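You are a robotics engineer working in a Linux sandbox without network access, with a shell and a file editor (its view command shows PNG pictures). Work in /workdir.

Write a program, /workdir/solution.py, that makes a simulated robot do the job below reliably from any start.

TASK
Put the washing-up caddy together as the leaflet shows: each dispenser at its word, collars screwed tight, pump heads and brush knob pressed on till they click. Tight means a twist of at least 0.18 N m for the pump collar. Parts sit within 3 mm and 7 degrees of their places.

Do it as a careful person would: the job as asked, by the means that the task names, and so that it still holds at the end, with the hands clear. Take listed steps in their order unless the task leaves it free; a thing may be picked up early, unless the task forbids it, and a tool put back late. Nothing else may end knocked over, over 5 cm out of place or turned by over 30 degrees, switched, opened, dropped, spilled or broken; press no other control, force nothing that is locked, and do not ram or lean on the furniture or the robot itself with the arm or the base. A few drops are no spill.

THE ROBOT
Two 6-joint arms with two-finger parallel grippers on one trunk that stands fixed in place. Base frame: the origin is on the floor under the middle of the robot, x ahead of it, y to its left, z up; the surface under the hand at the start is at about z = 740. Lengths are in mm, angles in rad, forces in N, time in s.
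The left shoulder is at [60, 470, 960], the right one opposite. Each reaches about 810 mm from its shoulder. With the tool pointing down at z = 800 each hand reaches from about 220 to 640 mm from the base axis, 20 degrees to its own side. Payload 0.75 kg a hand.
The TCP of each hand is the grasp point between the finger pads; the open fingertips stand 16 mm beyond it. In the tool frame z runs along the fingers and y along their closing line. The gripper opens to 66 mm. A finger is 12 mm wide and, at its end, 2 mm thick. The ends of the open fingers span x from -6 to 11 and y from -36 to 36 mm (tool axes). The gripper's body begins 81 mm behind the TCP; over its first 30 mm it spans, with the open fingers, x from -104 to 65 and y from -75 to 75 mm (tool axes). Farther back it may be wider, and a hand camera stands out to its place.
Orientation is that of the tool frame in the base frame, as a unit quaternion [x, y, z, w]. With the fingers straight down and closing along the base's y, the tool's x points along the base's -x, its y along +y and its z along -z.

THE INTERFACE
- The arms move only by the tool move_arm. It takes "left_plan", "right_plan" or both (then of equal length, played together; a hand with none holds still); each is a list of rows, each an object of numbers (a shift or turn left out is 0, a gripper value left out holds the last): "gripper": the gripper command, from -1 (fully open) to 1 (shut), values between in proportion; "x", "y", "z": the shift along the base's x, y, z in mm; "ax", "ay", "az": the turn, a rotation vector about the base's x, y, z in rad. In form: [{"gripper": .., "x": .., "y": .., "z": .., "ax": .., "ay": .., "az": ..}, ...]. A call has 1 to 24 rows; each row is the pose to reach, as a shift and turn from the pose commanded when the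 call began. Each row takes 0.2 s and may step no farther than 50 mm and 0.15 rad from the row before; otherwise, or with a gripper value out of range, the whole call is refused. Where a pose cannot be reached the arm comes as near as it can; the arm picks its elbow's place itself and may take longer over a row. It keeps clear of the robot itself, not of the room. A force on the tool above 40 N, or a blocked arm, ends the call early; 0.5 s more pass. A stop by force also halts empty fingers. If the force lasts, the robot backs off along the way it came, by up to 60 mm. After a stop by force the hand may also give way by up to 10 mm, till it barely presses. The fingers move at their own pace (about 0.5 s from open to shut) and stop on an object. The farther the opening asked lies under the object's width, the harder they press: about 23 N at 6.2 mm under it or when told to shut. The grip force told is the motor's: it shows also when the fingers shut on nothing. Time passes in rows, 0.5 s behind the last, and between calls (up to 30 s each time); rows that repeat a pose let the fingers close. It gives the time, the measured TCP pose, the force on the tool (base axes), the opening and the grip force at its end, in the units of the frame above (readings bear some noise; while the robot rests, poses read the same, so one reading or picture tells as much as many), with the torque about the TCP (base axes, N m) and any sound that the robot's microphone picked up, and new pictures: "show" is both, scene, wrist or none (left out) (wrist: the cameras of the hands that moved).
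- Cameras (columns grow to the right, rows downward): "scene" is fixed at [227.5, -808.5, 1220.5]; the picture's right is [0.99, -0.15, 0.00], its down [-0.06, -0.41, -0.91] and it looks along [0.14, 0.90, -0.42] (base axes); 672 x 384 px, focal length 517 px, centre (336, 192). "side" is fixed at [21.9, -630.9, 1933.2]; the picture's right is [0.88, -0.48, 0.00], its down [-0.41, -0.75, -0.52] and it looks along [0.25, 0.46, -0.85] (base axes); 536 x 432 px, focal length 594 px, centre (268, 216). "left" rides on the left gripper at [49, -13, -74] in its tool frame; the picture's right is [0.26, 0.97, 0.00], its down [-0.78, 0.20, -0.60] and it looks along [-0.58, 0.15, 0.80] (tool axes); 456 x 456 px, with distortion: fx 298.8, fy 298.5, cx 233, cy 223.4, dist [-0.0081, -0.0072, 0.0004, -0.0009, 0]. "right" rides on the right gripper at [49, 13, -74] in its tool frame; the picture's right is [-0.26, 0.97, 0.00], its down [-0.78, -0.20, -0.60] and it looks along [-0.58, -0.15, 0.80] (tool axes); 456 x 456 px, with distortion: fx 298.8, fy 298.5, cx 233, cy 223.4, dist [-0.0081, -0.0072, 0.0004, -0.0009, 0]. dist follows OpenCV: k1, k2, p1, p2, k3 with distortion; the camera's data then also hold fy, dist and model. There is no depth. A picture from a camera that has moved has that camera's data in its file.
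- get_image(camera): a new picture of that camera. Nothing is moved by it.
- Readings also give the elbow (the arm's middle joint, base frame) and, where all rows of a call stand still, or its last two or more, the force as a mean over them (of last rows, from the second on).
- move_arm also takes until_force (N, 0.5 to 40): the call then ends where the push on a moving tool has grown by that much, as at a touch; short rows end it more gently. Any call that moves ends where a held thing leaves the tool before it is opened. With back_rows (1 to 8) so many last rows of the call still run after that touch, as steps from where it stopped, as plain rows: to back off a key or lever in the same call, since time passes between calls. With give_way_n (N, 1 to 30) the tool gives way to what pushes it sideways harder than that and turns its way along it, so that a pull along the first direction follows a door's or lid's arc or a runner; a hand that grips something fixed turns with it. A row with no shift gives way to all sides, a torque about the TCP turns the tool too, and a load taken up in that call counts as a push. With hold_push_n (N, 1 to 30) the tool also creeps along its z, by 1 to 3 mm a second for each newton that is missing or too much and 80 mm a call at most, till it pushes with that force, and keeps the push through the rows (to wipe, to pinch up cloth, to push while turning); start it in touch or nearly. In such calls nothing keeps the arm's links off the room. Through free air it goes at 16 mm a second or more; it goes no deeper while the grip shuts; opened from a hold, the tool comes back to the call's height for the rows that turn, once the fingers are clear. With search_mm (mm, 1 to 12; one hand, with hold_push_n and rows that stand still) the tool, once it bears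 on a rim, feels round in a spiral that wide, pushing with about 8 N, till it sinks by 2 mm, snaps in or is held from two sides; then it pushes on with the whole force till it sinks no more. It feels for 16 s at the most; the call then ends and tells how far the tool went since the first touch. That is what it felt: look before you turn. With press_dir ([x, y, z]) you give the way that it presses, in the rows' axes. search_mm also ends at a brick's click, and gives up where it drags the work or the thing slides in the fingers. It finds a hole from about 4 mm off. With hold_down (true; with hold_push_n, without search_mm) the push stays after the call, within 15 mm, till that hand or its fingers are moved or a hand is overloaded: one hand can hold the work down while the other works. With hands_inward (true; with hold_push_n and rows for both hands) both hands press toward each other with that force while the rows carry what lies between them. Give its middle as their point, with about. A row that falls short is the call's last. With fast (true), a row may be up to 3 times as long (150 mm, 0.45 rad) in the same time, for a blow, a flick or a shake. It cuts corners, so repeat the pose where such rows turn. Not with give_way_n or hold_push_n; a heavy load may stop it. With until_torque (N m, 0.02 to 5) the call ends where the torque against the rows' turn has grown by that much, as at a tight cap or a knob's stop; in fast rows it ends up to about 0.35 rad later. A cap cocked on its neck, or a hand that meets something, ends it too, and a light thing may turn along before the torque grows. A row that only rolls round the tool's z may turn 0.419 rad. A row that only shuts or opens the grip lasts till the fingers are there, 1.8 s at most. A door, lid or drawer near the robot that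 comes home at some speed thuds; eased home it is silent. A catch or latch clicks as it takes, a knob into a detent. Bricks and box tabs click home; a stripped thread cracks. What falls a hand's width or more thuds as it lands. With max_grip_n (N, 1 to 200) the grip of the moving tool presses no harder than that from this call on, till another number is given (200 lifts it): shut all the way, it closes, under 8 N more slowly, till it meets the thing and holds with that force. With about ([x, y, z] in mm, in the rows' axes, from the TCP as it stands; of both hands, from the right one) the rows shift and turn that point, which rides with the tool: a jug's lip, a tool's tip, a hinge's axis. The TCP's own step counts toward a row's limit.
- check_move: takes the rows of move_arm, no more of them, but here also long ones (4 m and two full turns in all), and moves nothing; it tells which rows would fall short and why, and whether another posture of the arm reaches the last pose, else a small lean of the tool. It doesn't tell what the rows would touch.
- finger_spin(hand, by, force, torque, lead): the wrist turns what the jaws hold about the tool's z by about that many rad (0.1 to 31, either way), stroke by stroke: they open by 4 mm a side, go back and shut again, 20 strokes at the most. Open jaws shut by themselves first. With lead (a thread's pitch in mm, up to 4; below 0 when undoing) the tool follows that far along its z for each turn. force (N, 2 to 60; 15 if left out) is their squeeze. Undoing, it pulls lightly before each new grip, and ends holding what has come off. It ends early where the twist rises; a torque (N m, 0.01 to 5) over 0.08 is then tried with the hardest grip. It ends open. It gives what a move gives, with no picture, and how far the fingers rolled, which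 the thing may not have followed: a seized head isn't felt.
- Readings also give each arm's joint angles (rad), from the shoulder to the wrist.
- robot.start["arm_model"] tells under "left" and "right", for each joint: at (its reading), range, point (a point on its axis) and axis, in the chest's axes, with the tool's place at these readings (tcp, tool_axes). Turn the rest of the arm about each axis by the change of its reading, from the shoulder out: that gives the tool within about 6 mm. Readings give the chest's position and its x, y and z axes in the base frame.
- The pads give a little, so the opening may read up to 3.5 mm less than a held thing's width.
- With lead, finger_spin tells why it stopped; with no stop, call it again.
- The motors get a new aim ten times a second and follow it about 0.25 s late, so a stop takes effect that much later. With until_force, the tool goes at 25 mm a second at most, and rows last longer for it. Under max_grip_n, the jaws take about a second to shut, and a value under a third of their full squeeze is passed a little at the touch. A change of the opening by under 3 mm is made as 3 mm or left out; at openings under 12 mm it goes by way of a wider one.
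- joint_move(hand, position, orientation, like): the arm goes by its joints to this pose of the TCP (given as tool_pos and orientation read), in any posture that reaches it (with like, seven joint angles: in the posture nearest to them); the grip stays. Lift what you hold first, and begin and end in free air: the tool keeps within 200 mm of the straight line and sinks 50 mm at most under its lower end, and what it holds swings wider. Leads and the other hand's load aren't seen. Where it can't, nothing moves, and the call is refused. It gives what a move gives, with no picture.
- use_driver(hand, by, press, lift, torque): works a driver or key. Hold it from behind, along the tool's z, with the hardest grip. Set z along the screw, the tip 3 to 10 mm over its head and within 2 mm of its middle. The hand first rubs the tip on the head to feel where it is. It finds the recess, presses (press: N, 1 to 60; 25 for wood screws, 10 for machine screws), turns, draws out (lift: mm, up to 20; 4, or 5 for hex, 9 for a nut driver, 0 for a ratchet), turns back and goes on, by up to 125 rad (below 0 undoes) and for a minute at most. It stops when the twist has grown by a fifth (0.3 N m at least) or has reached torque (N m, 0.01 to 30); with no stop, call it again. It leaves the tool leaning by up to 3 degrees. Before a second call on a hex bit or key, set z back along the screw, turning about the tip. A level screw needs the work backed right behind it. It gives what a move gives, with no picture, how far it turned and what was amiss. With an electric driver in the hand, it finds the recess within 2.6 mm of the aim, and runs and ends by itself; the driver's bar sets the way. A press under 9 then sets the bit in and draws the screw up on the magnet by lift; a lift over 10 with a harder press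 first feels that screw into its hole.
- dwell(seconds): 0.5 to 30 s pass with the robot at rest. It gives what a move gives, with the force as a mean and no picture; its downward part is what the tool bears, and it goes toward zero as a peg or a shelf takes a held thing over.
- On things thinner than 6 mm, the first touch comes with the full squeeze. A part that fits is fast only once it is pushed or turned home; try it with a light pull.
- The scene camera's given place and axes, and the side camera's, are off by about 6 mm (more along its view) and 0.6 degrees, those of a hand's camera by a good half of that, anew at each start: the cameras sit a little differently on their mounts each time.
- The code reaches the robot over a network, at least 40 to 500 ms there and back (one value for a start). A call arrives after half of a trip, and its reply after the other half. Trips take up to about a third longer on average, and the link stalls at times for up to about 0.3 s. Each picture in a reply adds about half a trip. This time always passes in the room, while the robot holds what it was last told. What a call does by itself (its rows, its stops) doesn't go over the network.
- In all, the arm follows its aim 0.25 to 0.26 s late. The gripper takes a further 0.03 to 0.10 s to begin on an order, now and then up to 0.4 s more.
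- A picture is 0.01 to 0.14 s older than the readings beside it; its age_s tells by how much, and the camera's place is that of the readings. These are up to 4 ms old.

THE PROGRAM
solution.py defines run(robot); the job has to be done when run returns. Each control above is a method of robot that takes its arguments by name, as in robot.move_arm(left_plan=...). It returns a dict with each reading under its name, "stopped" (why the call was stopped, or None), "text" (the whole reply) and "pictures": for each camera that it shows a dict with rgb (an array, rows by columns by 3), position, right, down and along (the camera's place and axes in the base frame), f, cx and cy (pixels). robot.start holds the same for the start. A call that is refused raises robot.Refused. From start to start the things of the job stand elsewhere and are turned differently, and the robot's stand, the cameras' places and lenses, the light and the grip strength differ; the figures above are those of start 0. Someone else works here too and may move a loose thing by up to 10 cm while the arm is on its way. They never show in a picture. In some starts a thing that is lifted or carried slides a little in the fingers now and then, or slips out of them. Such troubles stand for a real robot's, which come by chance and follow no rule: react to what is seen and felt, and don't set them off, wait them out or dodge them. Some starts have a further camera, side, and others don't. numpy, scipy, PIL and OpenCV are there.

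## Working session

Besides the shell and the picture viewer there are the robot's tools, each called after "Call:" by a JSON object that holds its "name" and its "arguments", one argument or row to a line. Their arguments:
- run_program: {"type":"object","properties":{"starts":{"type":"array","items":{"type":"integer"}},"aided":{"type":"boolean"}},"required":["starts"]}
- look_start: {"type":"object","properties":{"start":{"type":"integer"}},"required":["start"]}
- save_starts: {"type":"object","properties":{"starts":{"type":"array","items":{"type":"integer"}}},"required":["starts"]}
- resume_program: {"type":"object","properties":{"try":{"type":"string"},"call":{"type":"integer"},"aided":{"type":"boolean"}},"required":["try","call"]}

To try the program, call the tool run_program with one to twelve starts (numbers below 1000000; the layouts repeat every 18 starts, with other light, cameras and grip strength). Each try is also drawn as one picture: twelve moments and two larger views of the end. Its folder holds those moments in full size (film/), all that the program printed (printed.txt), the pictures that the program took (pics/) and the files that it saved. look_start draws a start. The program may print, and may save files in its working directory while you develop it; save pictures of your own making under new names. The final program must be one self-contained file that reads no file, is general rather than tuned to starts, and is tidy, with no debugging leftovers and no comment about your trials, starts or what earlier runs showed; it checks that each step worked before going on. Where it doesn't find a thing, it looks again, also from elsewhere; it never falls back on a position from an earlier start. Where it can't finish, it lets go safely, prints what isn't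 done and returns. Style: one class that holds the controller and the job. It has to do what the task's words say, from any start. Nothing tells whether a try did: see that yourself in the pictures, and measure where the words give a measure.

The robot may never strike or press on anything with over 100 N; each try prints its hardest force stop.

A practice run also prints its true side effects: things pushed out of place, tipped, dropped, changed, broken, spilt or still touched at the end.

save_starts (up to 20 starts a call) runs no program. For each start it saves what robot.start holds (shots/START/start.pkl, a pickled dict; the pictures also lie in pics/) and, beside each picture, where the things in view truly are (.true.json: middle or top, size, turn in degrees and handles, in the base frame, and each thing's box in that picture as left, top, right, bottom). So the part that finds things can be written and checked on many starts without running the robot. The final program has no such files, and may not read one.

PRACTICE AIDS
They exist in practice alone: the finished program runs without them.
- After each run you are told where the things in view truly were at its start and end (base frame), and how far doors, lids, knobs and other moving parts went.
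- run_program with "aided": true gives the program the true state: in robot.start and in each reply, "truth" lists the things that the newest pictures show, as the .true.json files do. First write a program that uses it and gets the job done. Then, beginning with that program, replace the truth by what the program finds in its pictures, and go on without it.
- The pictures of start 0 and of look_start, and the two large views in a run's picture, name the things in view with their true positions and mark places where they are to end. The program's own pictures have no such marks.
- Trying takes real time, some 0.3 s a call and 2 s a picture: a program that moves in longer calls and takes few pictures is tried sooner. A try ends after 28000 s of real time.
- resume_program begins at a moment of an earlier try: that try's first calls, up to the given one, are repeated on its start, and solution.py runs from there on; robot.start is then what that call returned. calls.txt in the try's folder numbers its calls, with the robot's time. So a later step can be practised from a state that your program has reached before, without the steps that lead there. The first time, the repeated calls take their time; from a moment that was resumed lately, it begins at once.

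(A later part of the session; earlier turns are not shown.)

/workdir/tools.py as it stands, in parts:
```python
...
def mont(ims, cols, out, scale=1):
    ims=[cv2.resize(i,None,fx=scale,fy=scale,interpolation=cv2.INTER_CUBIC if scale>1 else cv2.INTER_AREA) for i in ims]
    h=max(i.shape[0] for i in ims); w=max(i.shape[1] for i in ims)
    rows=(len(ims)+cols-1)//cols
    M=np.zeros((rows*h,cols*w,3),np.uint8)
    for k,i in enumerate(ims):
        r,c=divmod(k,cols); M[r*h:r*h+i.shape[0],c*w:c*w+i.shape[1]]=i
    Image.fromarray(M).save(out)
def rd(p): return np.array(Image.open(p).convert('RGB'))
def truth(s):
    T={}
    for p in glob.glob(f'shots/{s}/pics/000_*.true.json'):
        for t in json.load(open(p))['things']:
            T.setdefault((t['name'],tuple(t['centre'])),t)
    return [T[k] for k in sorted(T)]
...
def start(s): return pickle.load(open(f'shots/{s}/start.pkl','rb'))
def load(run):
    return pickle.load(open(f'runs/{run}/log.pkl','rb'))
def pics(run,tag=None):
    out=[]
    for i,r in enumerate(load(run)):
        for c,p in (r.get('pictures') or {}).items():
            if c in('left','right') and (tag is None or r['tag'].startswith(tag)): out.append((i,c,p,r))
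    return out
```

View /workdir/start0/pics/000_scene.png

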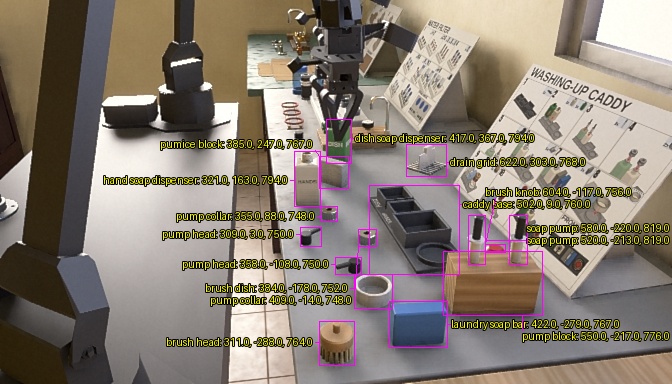

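```bash
cd /workdir && cat fit1.py fit2.py show2.py e3.py; ls v runs runs/005_start7 | head -80; python3 -c "
import pickle;print(pickle.load(open('v/par.pkl','rb')))"
```

```text
from tools import *; from shp import *
import sys,time
def shapes(PAR):
    S={n:build(n,p) for n,p in PAR.items()}; S['finger-']=build('finger-',PAR['finger']); return S
SHP=shapes(PAR)
def toolT(r,c): return frame(r[c+'_tool_pos'],Rotation.from_quat(r[c+'_orientation']).as_matrix())
def things(r,L0):
    T=[t for t in r['truth'] if t['name'] in KIND]
    if not any(t['name']=='pump block' for t in T):
        ps=[t for t in T if t['name']=='soap pump']
        if len(ps)==2: T.append(dict(name='pump block',centre=(np.array(ps[0]['centre'])+ps[1]['centre'])/2,yaw=ps[0]['yaw']))
    return T
def fingers(v,r,c,Tc,S=SHP):
    Tt=Tc@inv(v.T)@toolT(r,c); w=r[c+'_grip_width']
    return [(S['finger'],Tt@frame([2,w/2-2.5,2])),(S['finger-'],Tt@frame([2,-w/2+2.5,2]))]
def cat(S,k): return np.concatenate([m[k] for m in S if m])
def refine(v,r,c,items,Tc,sigs,prior=np.array([8,8,8,.06,.06,.06]),T0=None):
    T0=v.T if T0 is None else T0
    for sig in sigs:
        S=samples(v,Tc,items,4,fingers(v,r,c,Tc))
        if not any(S): return Tc,0,0,None
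        P,uv,n=cat(S,'P'),cat(S,'uv'),cat(S,'n'); pos,wt=peaks(*v.profiles(uv,n,int(2+2.5*sig)))
        a=rowsfor(v,Tc,P,n); o=Tc[:3,3]; J=-np.c_[a,np.cross(P-o,a)]
        x0=np.r_[Tc[:3,3]-T0[:3,3],rotvec(Tc@inv(T0))]; x=np.zeros(6)
        for it in range(4):
            res,w=match(pos,wt,J@x,sig); W=w/(sig*sig*6)
            H=(J.T*W)@J+np.diag(prior**-2.); x+=np.linalg.solve(H,J.T@(W*res)-(x0+x)/prior**2)
        Tc=move(Tc,x,o)
    return Tc,(w*np.exp(-res**2)).mean(),len(w),np.linalg.inv(H)
def coarse(v,r,c,items,T0,R=40):
    M=ridges(v,2.0); best=[]
    for roll in(-0.05,-0.025,0,0.025,0.05):
        Tc=T0@frame(r=[0,0,roll]); S=samples(v,Tc,items,7,fingers(v,r,c,Tc))
        if not any(S): return []
        sc=shiftscore(M,cat(S,'uv'),cat(S,'n'),R); j,i=np.unravel_index(sc.argmax(),sc.shape)
        m=cat(S,'uv').mean(0); d0=unit(np.r_[(m-v.c)/v.f,1]); d1=unit(np.r_[(m+[i-R,j-R]-v.c)/v.f,1])
        best.append((sc.max(),Tc@frame(r=np.cross(d1,d0))))
    best.sort(key=lambda b:-b[0]); return [b[1] for b in best[:3]]
if __name__=='__main__':
  for run in sys.argv[1:]:
    P=pics(run); out={}
    for k,(i,c,p,r) in enumerate(P):
        v=View(p); items=[(SHP[KIND[t['name']]],tpose(t)) for t in things(r,None)]
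        res=[refine(v,r,c,items,T,(4,3,2,1.5,1,1)) for T in coarse(v,r,c,items,v.T)]
        if res: out[k]=max(res,key=lambda a:a[1])
    pickle.dump(out,open(f'v/cam_{run}.pkl','wb'))
from fit1 import *
import shp,copy
RUNS=['005_start7','005_start12','005_start17','005_start8']
PP={run:pics(run) for run in RUNS}
CAM={run:pickle.load(open(f'v/cam_{run}.pkl','rb')) for run in RUNS}
PAR=copy.deepcopy(shp.PAR)
if len(sys.argv)>2:
    old=pickle.load(open('v/par.pkl','rb'))
    for n in PAR:
        for k in PAR[n]:
            if k in old[n] and n+'.'+k not in sys.argv[2]: PAR[n][k]=old[n][k]
keys=[(n,k) for n in PAR for k in PAR[n] if n!='finger']
try: OBJ=pickle.load(open('v/obj.pkl','rb'))
except: OBJ={}
V={(run,k):View(PP[run][k][2]) for run in RUNS for k in CAM[run] if CAM[run][k][1]>0.45 and PP[run][k][3]['tag'][:4]!='fing'}
for sig in eval(sys.argv[1]):
    S=shapes(PAR); dV={}
    for n,k in keys:
        p=dict(PAR[n]); p[k]+=0.01; dV[n,k]=(build(n,p).V-S[n].V)/0.01
    for (run,k) in V:
        for t in things(PP[run][k][3],0): OBJ.setdefault((run,t['name'],tuple(np.round(t['centre'][:2]))),np.zeros(3))
    oi={o:len(keys)+3*j for j,o in enumerate(OBJ)}; N=len(keys)+3*len(OBJ)
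    H=np.zeros((N,N)); g=np.zeros(N); tot=[]
    for (run,k),v in V.items():
        i,c,p,r=PP[run][k]; TH=things(r,0); ids=[(run,t['name'],tuple(np.round(t['centre'][:2]))) for t in TH]
        items=[]
        for t,o in zip(TH,ids):
            T=tpose(t); d=OBJ[o]; T=move(T,np.r_[d[:2],0,0,0,d[2]],T[:3,3])
            if t['name']=='soap pump': T[2,3]=886-PAR['pump']['top']
            items.append((S[KIND[t['name']]],T))
        Tc,q,n_,C=refine(v,r,c,items,CAM[run][k][0],(sig,)); CAM[run][k]=(Tc,q,n_,C); tot.append(q)
        SS=samples(v,Tc,items,4,fingers(v,r,c,Tc)); Js=[];R=[];Ws=[]
        for m,t,o,(sh,T) in zip(SS,TH,ids,items):
            if not m: continue
            a=rowsfor(v,Tc,m['P'],m['n']); J=np.zeros((len(a),N+6)); kind=KIND[t['name']]
            J[:,N:]=-np.c_[a,np.cross(m['P']-Tc[:3,3],a)]
            J[:,oi[o]:oi[o]+3]=np.c_[a[:,:2],np.cross(m['P']-T[:3,3],a)[:,2]]
            al=a@T[:3,:3]; E=sh.E[m['e']]
            for j,(n,kk) in enumerate(keys):
                if n==kind:
                    d=dV[n,kk]; J[:,j]=(al*(d[E[:,0]]*(1-m['t'][:,None])+d[E[:,1]]*m['t'][:,None])).sum(1)
                    if kk=='top': J[:,j]-=al[:,2]
            res,w=match(*peaks(*v.profiles(m['uv'],m['n'],int(2+2.5*sig))),np.zeros(len(a)),sig)
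            Js.append(J);R.append(res);Ws.append(w/(6*sig*sig))
        J=np.vstack(Js);R=np.concatenate(R);W=np.concatenate(Ws)
        u=np.flatnonzero(abs(J).sum(0)>0); J=J[:,u]; h=(J.T*W)@J; b=J.T@(W*R); h[-6:,-6:]+=np.diag(np.array([8,8,8,.06,.06,.06])**-2.)
        K=h[:-6,-6:]@np.linalg.inv(h[-6:,-6:]); u=u[:-6]
        H[np.ix_(u,u)]+=h[:-6,:-6]-K@h[-6:,:-6]; g[u]+=b[:-6]-K@b[-6:]
    H[range(len(keys)),range(len(keys))]+=1
    for o,j in oi.items():
        w=np.array([.3,.3,.005])**-2.; H[range(j,j+3),range(j,j+3)]+=w; g[j:j+3]-=w*OBJ[o]
    x=np.linalg.solve(H,g)*1.3
    for j,(n,k) in enumerate(keys): PAR[n][k]+=x[j]
    for o,j in oi.items(): OBJ[o]=OBJ[o]+x[j:j+3]
    print(sig,len(V),np.mean(tot).round(3),abs(x[:len(keys)]).max().round(2),flush=True)
for n in PAR: print(n,{k:round(float(v),2) for k,v in PAR[n].items()})
pickle.dump(PAR,open('v/par.pkl','wb')); pickle.dump(OBJ,open('v/obj.pkl','wb'))
for run in RUNS: pickle.dump(CAM[run],open(f'v/cam_{run}.pkl','wb'))
from fit1 import *
PAR=pickle.load(open('v/par.pkl','rb')); OBJ=pickle.load(open('v/obj.pkl','rb')); S=shapes(PAR)
def setup(run,k,P=None):
    P=P or pics(run); Tc=pickle.load(open(f'v/cam_{run}.pkl','rb'))[k][0]
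    i,c,p,r=P[k]; v=View(p); items=[]; TH=things(r,0)
    for t in TH:
        T=tpose(t); d=OBJ.get((run,t['name'],tuple(np.round(t['centre'][:2]))),np.zeros(3)); T=move(T,np.r_[d[:2],0,0,0,d[2]],T[:3,3])
        if t['name']=='soap pump': T[2,3]=886-PAR['pump']['top']
        items.append((S[KIND[t['name']]],T))
    return v,Tc,items,TH,r,c
if __name__=='__main__':
    run='005_start7';P=pics(run); ims=[]
    for k in (43,83):
        v,Tc,items,TH,r,c=setup(run,k,P)
        ims.append(draw(v,samples(v,Tc,items,4,fingers(v,r,c,Tc)),4,0.55)[100:1500,450:1400])
    mont(ims,2,'v/a.png')
def run(robot):
    x=X(robot)
    T=robot.start['truth']
    T=T['things'] if isinstance(T,dict) else T
    home={'left':[330,380,1030],'right':[330,-380,1030]}
    for h in home: x.go(h,home[h],DOWN)
    for h in home:
        for g in (-1,-0.5,0,0.5,1,-1):
            x.goq(h,x.cmd[h],grip=g,hold=4,show='wrist',tag=f'fing{g}')
    seen=set()
    for h in home:
        sg=1 if h=='left' else -1
        for (px,py,pz,yaw,tilt) in [(300,350,1000,0,0),(420,300,1000,0,0),(300,150,1000,0,0),(400,120,1000,0,0),(300,20,950,0,0),(400,100,950,-0.8,0),(400,200,950,0.8,0),(400,200,950,-1.8,0),(400,200,950,1.8,0),(480,100,950,-0.7,0.3),(450,250,950,0,-0.3)]:
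            x.go(h,[px,sg*py,pz],Rz(sg*yaw)@Ry(-tilt)@DOWN,show='wrist',tag='survey')
        for t in sorted(T,key=lambda t:-sg*t['centre'][1]):
            c=np.array(t['centre']); n=t['name']
            if (c[1]>0)!=(h=='left') and n!='caddy base': continue
            if n in('link tube','filter spout','plate hoop'): continue
            top=t['foot_top_z'][1]
            pts=[c]
            if n=='caddy base':
                a=np.radians(t['yaw']); pts=[c+k*np.array([np.cos(a),np.sin(a),0]) for k in(-90,0,90) if sg*(c[1]+k*np.sin(a))>-40]
            if n=='soap pump': pts=[c+[0,0,30]]
            for c in pts:
              az0=np.arctan2(c[1]-SH[h][1],c[0]-SH[h][0])
              for daz,tilt,ang in((0,0,0.25),(0.5,0.35,0.55),(-0.9,0.1,0.55)):
                R=Rz(az0+daz)@Ry(-tilt)@DOWN
                d=R@np.array([-np.sin(ang),-CAMT[h][1]/150,np.cos(ang)])
                for dist in range(120,400,10):
                    p=c-d*dist-R@CAMT[h]
                    ok=p[2]>top+35
                    for u in T:
                        if np.hypot(*(np.array(u['centre'][:2])-p[:2]))<np.hypot(*u['size'][:2])/2+(60 if u['foot_top_z'][1]<p[2]+40 else 110) and p[2]<u['foot_top_z'][1]+35: ok=False
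                    if ok: break
                q=ik(h,p,R)
                if q is None or q[2]<0.36 or q[2]>2.6: continue
                pc,Rc=fk(h,x.cmd[h])
                x.go(h,[pc[0],pc[1],max(pc[2],930)],Rc)
                x.go(h,[p[0],p[1],max(p[2],930)],R)
                x.go(h,p,R,show='wrist',tag=n)
        pc,Rc=fk(h,x.cmd[h])
        x.go(h,[pc[0],pc[1],max(pc[2],950)],Rc)
        x.go(h,home[h],DOWN)
    x.save()
    print(x.log[-1]['wall']-x.log[0]['wall'],len(x.log))
runs:
002_start10
003_start0
004_start0
004_start3
004_start7
005_start12
005_start17
005_start7
005_start8

runs/005_start7:
calls.txt
film
film.png
log.pkl
pics
printed.txt
solution.py

v:
a.png
b.png
c.png
cam_005_start12.pkl
cam_005_start17.pkl
cam_005_start7.pkl
cam_005_start8.pkl
obj.pkl
par.pkl
{'caddy': {'zp': np.float64(8.244513133381764), 'x1': np.float64(-107.310843111959), 'x2': np.float64(-41.482786893836696), 'y1': np.float64(-0.4450240702176298), 'a1': np.float64(28.635045915385415), 'w1': np.float64(2.335878682592956), 'c1': np.float64(2.242216503341021), 'h1': np.float64(30.03450628318803), 'x3': np.float64(34.18225815298681), 'y3': np.float64(-0.046709163467071796), 'a3': np.float64(37.2228253521768), 'b3': np.float64(40.989640069504844), 'w3': np.float64(2.5361814839852928), 'x4': np.float64(105.8629025301129), 'y4': np.float64(-0.3416390101510363), 'r4': np.float64(32.1192108121588), 'i4': np.float64(28.911364960625264), 'h4': np.float64(14.785770281238987)}, 'bottle': {'h': np.float64(90.45273197267666), 'ro': np.float64(11.83765553952415), 'ri': np.float64(7.959621507368235), 'bv': np.float64(3.1252130328701426)}, 'pump': {'rs': np.float64(5.727431908538106), 'top': np.float64(32.44696231930406), 'fl': np.float64(-1.3170126324977733), 'rf': np.float64(11.366326402929175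), 'rb': np.float64(7.589388478313035), 'lb': np.float64(38.35608644226596), 'rt': np.float64(5.015332153187415), 'ch': np.float64(0.738253825909561)}, 'collar': {'r': np.float64(15.38373478788249), 'ri': np.float64(6.030499762810708), 'ch': np.float64(0.17102815075994757)}, 'head': {'r': np.float64(10.192398034541313), 'w': np.float64(3.565969470367121), 'z0': np.float64(13.878054213628982), 'z1': np.float64(18.658914017886804), 'ch': np.float64(1.5980283339586532)}, 'grid': {'bw': np.float64(2.61456223094714), 'bh': np.float64(5.269708442578522), 'dw': np.float64(1.9258588547905715), 'dl': np.float64(35.43135975958892), 'dh': np.float64(41.89721462083111), 'hw': np.float64(4.891680945123987), 'hl': np.float64(13.809316339930032), 'h0': np.float64(40.93297661082268)}, 'bar': {'bv': np.float64(2.281480622196882)}, 'dish': {'ri': np.float64(22.667408076613356), 'ci': np.float64(0.15582935266629916), 'co': np.float64(-0.006483297450505717), 'fl': np.float64(6.735759133619815)}, 'brush': {'rb': np.float64(20.567249485341883), 'z0': np.float64(20.979206876275942), 'z1': np.float64(34.46161501410638), 'ch': np.float64(-0.03186203088145231), 'rp': np.float64(4.713021589424176), 'cp': np.float64(-0.009069397207440282)}, 'knob': {'r0': np.float64(11.429214435647788), 'z0': np.float64(14.06996273665369), 'z1': np.float64(15.339449913216129), 'z2': np.float64(26.414198529638334), 'rt': np.float64(11.032302767003836), 'r1': np.float64(13.897252301948203)}, 'block': {'d': np.float64(-0.2371709562256318)}, 'finger': {'x0': -3, 'x1': 7, 't0': 1.5, 'xa': -13, 'xb': 20, 't1': 16, 'zk': -38, 'xc': 30, 'zb': -52, 't2': 22, 'xd': -19}}
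```

```bash
cd /workdir && python3 -c "
import tools,pprint
for t in tools.truth(0): print(t)
s=tools.start(0); print(s.keys()); pprint.pprint(s['arm_model'],width=200); print(s['text'][:3000])"
```

```text
{'name': 'brush dish', 'centre': [384.0, -178.0, 752.0], 'size': [56.0, 56.0, 24.0], 'yaw': -21.0, 'tilt': 0, 'foot_top_z': [740.0, 764.0], 'box': [302, 262, 328, 289]}
{'name': 'brush head', 'centre': [311.0, -288.0, 764.0], 'size': [44.0, 44.0, 48.0], 'yaw': -139.0, 'tilt': 0, 'foot_top_z': [740.0, 788.0], 'box': [302, 318, 324, 344]}
{'name': 'brush knob', 'centre': [604.0, -117.0, 756.0], 'size': [32.0, 32.0, 32.0], 'yaw': 68.0, 'tilt': 0, 'foot_top_z': [740.0, 772.0], 'box': [375, 204, 389, 220]}
{'name': 'caddy base', 'centre': [502.0, 9.0, 760.0], 'size': [280.0, 92.0, 40.0], 'yaw': -86.0, 'tilt': 0, 'foot_top_z': [740.0, 780.0], 'box': [287, 155, 367, 245]}
{'name': 'dish soap dispenser', 'centre': [417.0, 367.0, 794.0], 'size': [50.0, 50.0, 108.0], 'yaw': -117.0, 'tilt': 0, 'foot_top_z': [740.0, 848.0], 'box': [206, 77, 228, 116]}
{'name': 'drain grid', 'centre': [622.0, 303.0, 768.0], 'size': [66.0, 74.0, 56.0], 'yaw': 131.0, 'tilt': 0, 'foot_top_z': [740.0, 796.0], 'box': [281, 77, 313, 110]}
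{'name': 'hand soap dispenser', 'centre': [321.0, 163.0, 794.0], 'size': [50.0, 50.0, 108.0], 'yaw': -7.0, 'tilt': 0, 'foot_top_z': [740.0, 848.0], 'box': [205, 146, 233, 188]}
{'name': 'laundry soap bar', 'centre': [422.0, -279.0, 767.0], 'size': [25.0, 70.0, 54.0], 'yaw': 87.0, 'tilt': 0, 'foot_top_z': [740.0, 794.0], 'box': [337, 286, 374, 317]}
{'name': 'pumice block', 'centre': [385.0, 247.0, 767.0], 'size': [25.0, 70.0, 54.0], 'yaw': 45.0, 'tilt': 0, 'foot_top_z': [740.0, 794.0], 'box': [212, 125, 242, 151]}
{'name': 'pump block', 'centre': [550.0, -217.0, 776.0], 'size': [56.0, 120.0, 72.0], 'yaw': -97.0, 'tilt': 0, 'foot_top_z': [740.0, 812.0], 'box': [357, 227, 423, 278]}
{'name': 'pump collar', 'centre': [355.0, 88.0, 748.0], 'size': [32.0, 32.0, 17.0], 'yaw': -33.0, 'tilt': 0, 'foot_top_z': [740.0, 757.0], 'box': [240, 186, 253, 201]}
{'name': 'pump collar', 'centre': [409.0, -14.0, 748.0], 'size': [32.0, 32.0, 17.0], 'yaw': -70.0, 'tilt': 0, 'foot_top_z': [740.0, 757.0], 'box': [281, 210, 294, 223]}
{'name': 'pump head', 'centre': [309.0, 3.0, 750.0], 'size': [21.0, 45.0, 20.0], 'yaw': 125.0, 'tilt': 0, 'foot_top_z': [740.0, 760.0], 'box': [239, 219, 249, 238]}
{'name': 'pump head', 'centre': [358.0, -108.0, 750.0], 'size': [21.0, 45.0, 20.0], 'yaw': -72.0, 'tilt': 0, 'foot_top_z': [740.0, 760.0], 'box': [285, 246, 297, 258]}
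{'name': 'soap pump', 'centre': [520.0, -213.0, 819.0], 'size': [23.0, 23.0, 135.0], 'yaw': -97.0, 'tilt': 0, 'foot_top_z': [751.0, 886.0], 'box': [376, 228, 388, 250]}
{'name': 'soap pump', 'centre': [580.0, -220.0, 819.0], 'size': [23.0, 23.0, 135.0], 'yaw': -97.0, 'tilt': 0, 'foot_top_z': [751.0, 886.0], 'box': [401, 219, 414, 241]}
dict_keys(['stopped', 'text', 'clock', 'left_tool_pos', 'left_orientation', 'left_force', 'left_wrist_torque', 'left_grip_width', 'left_grip_force', 'left_joint angles', 'left_elbow', 'right_tool_pos', 'right_orientation', 'right_force', 'right_wrist_torque', 'right_grip_width', 'right_grip_force', 'right_joint angles', 'right_elbow', 'chest position', 'chest axes', 'pictures', 'arm_model'])
{'left': {'at': [0.73531, 0.22829, 0.0, 1.4008, 0.00017, 1.52873, 0.73147],
          'axis': [[0.0, 0.0, -1.0], [0.6708, 0.7416, 0.0], [0.0, 0.0, 0.0], [0.6708, 0.7416, 0.0], [-0.7403, 0.6697, 0.0583], [0.6708, 0.7416, -0.0002], [0.0122, -0.0108, 0.9999]],
          'point': [[60.0, 470.0, -48.0], [60.0, 470.0, 0.0], [60.0, 470.0, 0.0], [153.4, 385.5, 278.7], [301.4, 251.6, 267.1], [375.5, 184.6, 261.2], [374.2, 185.7, 156.5]],
          'range': [[-3.05433, 3.05433], [-1.81514, 1.22173], [0.0, 0.0], [0.03491, 3.10669], [-3.05433, 3.05433], [-1.8326, 2.19911], [-3.05433, 3.05433]],
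          'slides': [False, False, False, False, False, False, False],
          'tcp': [373.1, 186.8, 61.5],
          'tool_axes': [[-0.9999, 0.0029, 0.0114], [0.0031, 0.9999, 0.0108], [-0.0114, 0.0108, -0.9999]]},
 'right': {'at': [0.92363, 0.36565, 0.0, 1.28893, 0.00087, 1.50343, 0.91735],
           'axis': [[0.0, 0.0, 1.0], [-0.7978, 0.6029, 0.0], [0.0, 0.0, 0.0], [-0.7978, 0.6029, 0.0], [0.6008, 0.795, -0.0837], [-0.7977, 0.603, 0.0009], [-0.0107, -0.0126, -0.9999]],
           'point': [[60.0, -470.0, -48.1], [60.0, -470.0, 0.0], [60.0, -470.0, 0.0], [158.2, -340.1, 258.9], [278.4, -181.1, 242.1], [338.5, -101.6, 233.8], [337.3, -102.9, 129.0]],
           'range': [[-3.05433, 3.05433], [-1.81514, 1.22173], [0.0, 0.0], [0.03491, 3.10669], [-3.05433, 3.05433], [-1.8326, 2.19911], [-3.05433, 3.05433]],
           'slides': [False, False, False, False, False, False, False],
           'tcp': [336.4, -104.1, 34.0],
           'tool_axes': [[-0.9999, -0.0054, 0.0099], [-0.0055, 0.9999, -0.0126], [-0.0099, -0.0126, -0.9999]]}}
clock: 0.0
left_tool_pos: [373.0, 187.1, 1021.4]
left_orientation: [0.001, 1.0, 0.005, -0.006]
left_force: [-0.3, -0.5, -0.2]
left_wrist_torque: [-0.01, -0.02, 0.0]
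left_grip_width: 65.9
left_grip_force: 0.0
left_joint angles: [0.735, 0.229, 0.0, 1.401, 0.0, 1.529, 0.731]
left_elbow: [153.2, 385.8, 1239.1]
right_tool_pos: [336.3, -104.0, 993.9]
right_orientation: [-0.003, 1.0, -0.006, -0.005]
right_force: [0.5, 0.4, 0.3]
right_wrist_torque: [-0.02, 0.0, 0.01]
right_grip_width: 65.9
right_grip_force: 0.0
right_joint angles: [0.923, 0.367, 0.0, 1.29, 0.002, 1.503, 0.918]
right_elbow: [158.0, -339.9, 1218.9]
chest position: [0.1, -0.0, 959.9]
chest axes: [[1.0, 0.0004, 0.0], [-0.0004, 1.0, 0.0], [0.0, 0.0, 1.0]]
```

```bash
cd /workdir && ls runs/003_start0/pics | grep png; ls runs/005_start7/pics | head -5; cat runs/003_start0/calls.txt | head -30; cat > t2.py <<'E'
from tools import *
P=pics('005_start7')
for k,(i,c,p,r) in enumerate(P): print(k,c[0],r['tag'],end=' | ')
E
python3 t2.py
```

```text
000_left.png
000_right.png
000_scene.png
000_side.png
001_left.png
002_left.png
003_left.png
005_left.png
006_left.png
007_left.png
010_right.png
011_right.png
012_right.png
014_right.png
015_right.png
016_right.png
000_left.json
000_left.png
000_right.json
000_right.png
000_scene.json
1 2.2 s move_arm
2 4.0 s move_arm
3 5.5 s move_arm
4 7.0 s move_arm
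5 8.8 s move_arm
6 10.2 s move_arm
7 13.3 s move_arm
8 15.9 s move_arm
9 17.8 s move_arm
10 19.2 s move_arm
11 20.8 s move_arm
12 22.6 s move_arm
13 24.1 s move_arm
14 27.2 s move_arm
0 r start | 1 l start | 2 l fing-1 | 3 l fing-0.5 | 4 l fing0 | 5 l fing0.5 | 6 l fing1 | 7 l fing-1 | 8 r fing-1 | 9 r fing-0.5 | 10 r fing0 | 11 r fing0.5 | 12 r fing1 | 13 r fing-1 | 14 l survey | 15 l survey | 16 l survey | 17 l survey | 18 l survey | 19 l survey | 20 l survey | 21 l survey | 22 l survey | 23 l survey | 24 l survey | 25 l dish soap dispenser | 26 l dish soap dispenser | 27 l dish soap dispenser | 28 l hand soap dispenser | 29 l hand soap dispenser | 30 l hand soap dispenser | 31 l drain grid | 32 l drain grid | 33 l drain grid | 34 l pumice block | 35 l pumice block | 36 l pump collar | 37 l pump collar | 38 l pump collar | 39 l caddy base | 40 l caddy base | 41 l caddy base | 42 l caddy base | 43 l caddy base | 44 r survey | 45 r survey | 46 r survey | 47 r survey | 48 r survey | 49 r survey | 50 r survey | 51 r survey | 52 r survey | 53 r survey | 54 r survey | 55 r laundry soap bar | 56 r laundry soap bar | 57 r laundry soap bar | 58 r brush head | 59 r brush head | 60 r brush head | 61 r soap pump | 62 r soap pump | 63 r pump block | 64 r pump block | 65 r pump block | 66 r soap pump | 67 r soap pump | 68 r soap pump | 69 r brush dish | 70 r brush dish | 71 r brush dish | 72 r pump head | 73 r pump head | 74 r pump head | 75 r brush knob | 76 r pump head | 77 r pump head | 78 r pump head | 79 r pump collar | 80 r pump collar | 81 r pump collar | 82 r caddy base | 83 r caddy base | 84 r caddy base | 85 r caddy base | 86 r caddy base | 
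```

```bash
cd /workdir && python3 -c "
from tools import *
mont([rd(f'runs/003_start0/pics/{n}.png') for n in ['003_left','005_left','007_left','012_right','014_right','016_right']],3,'v/a.png',1.4)"
```

```text
(no output)
```

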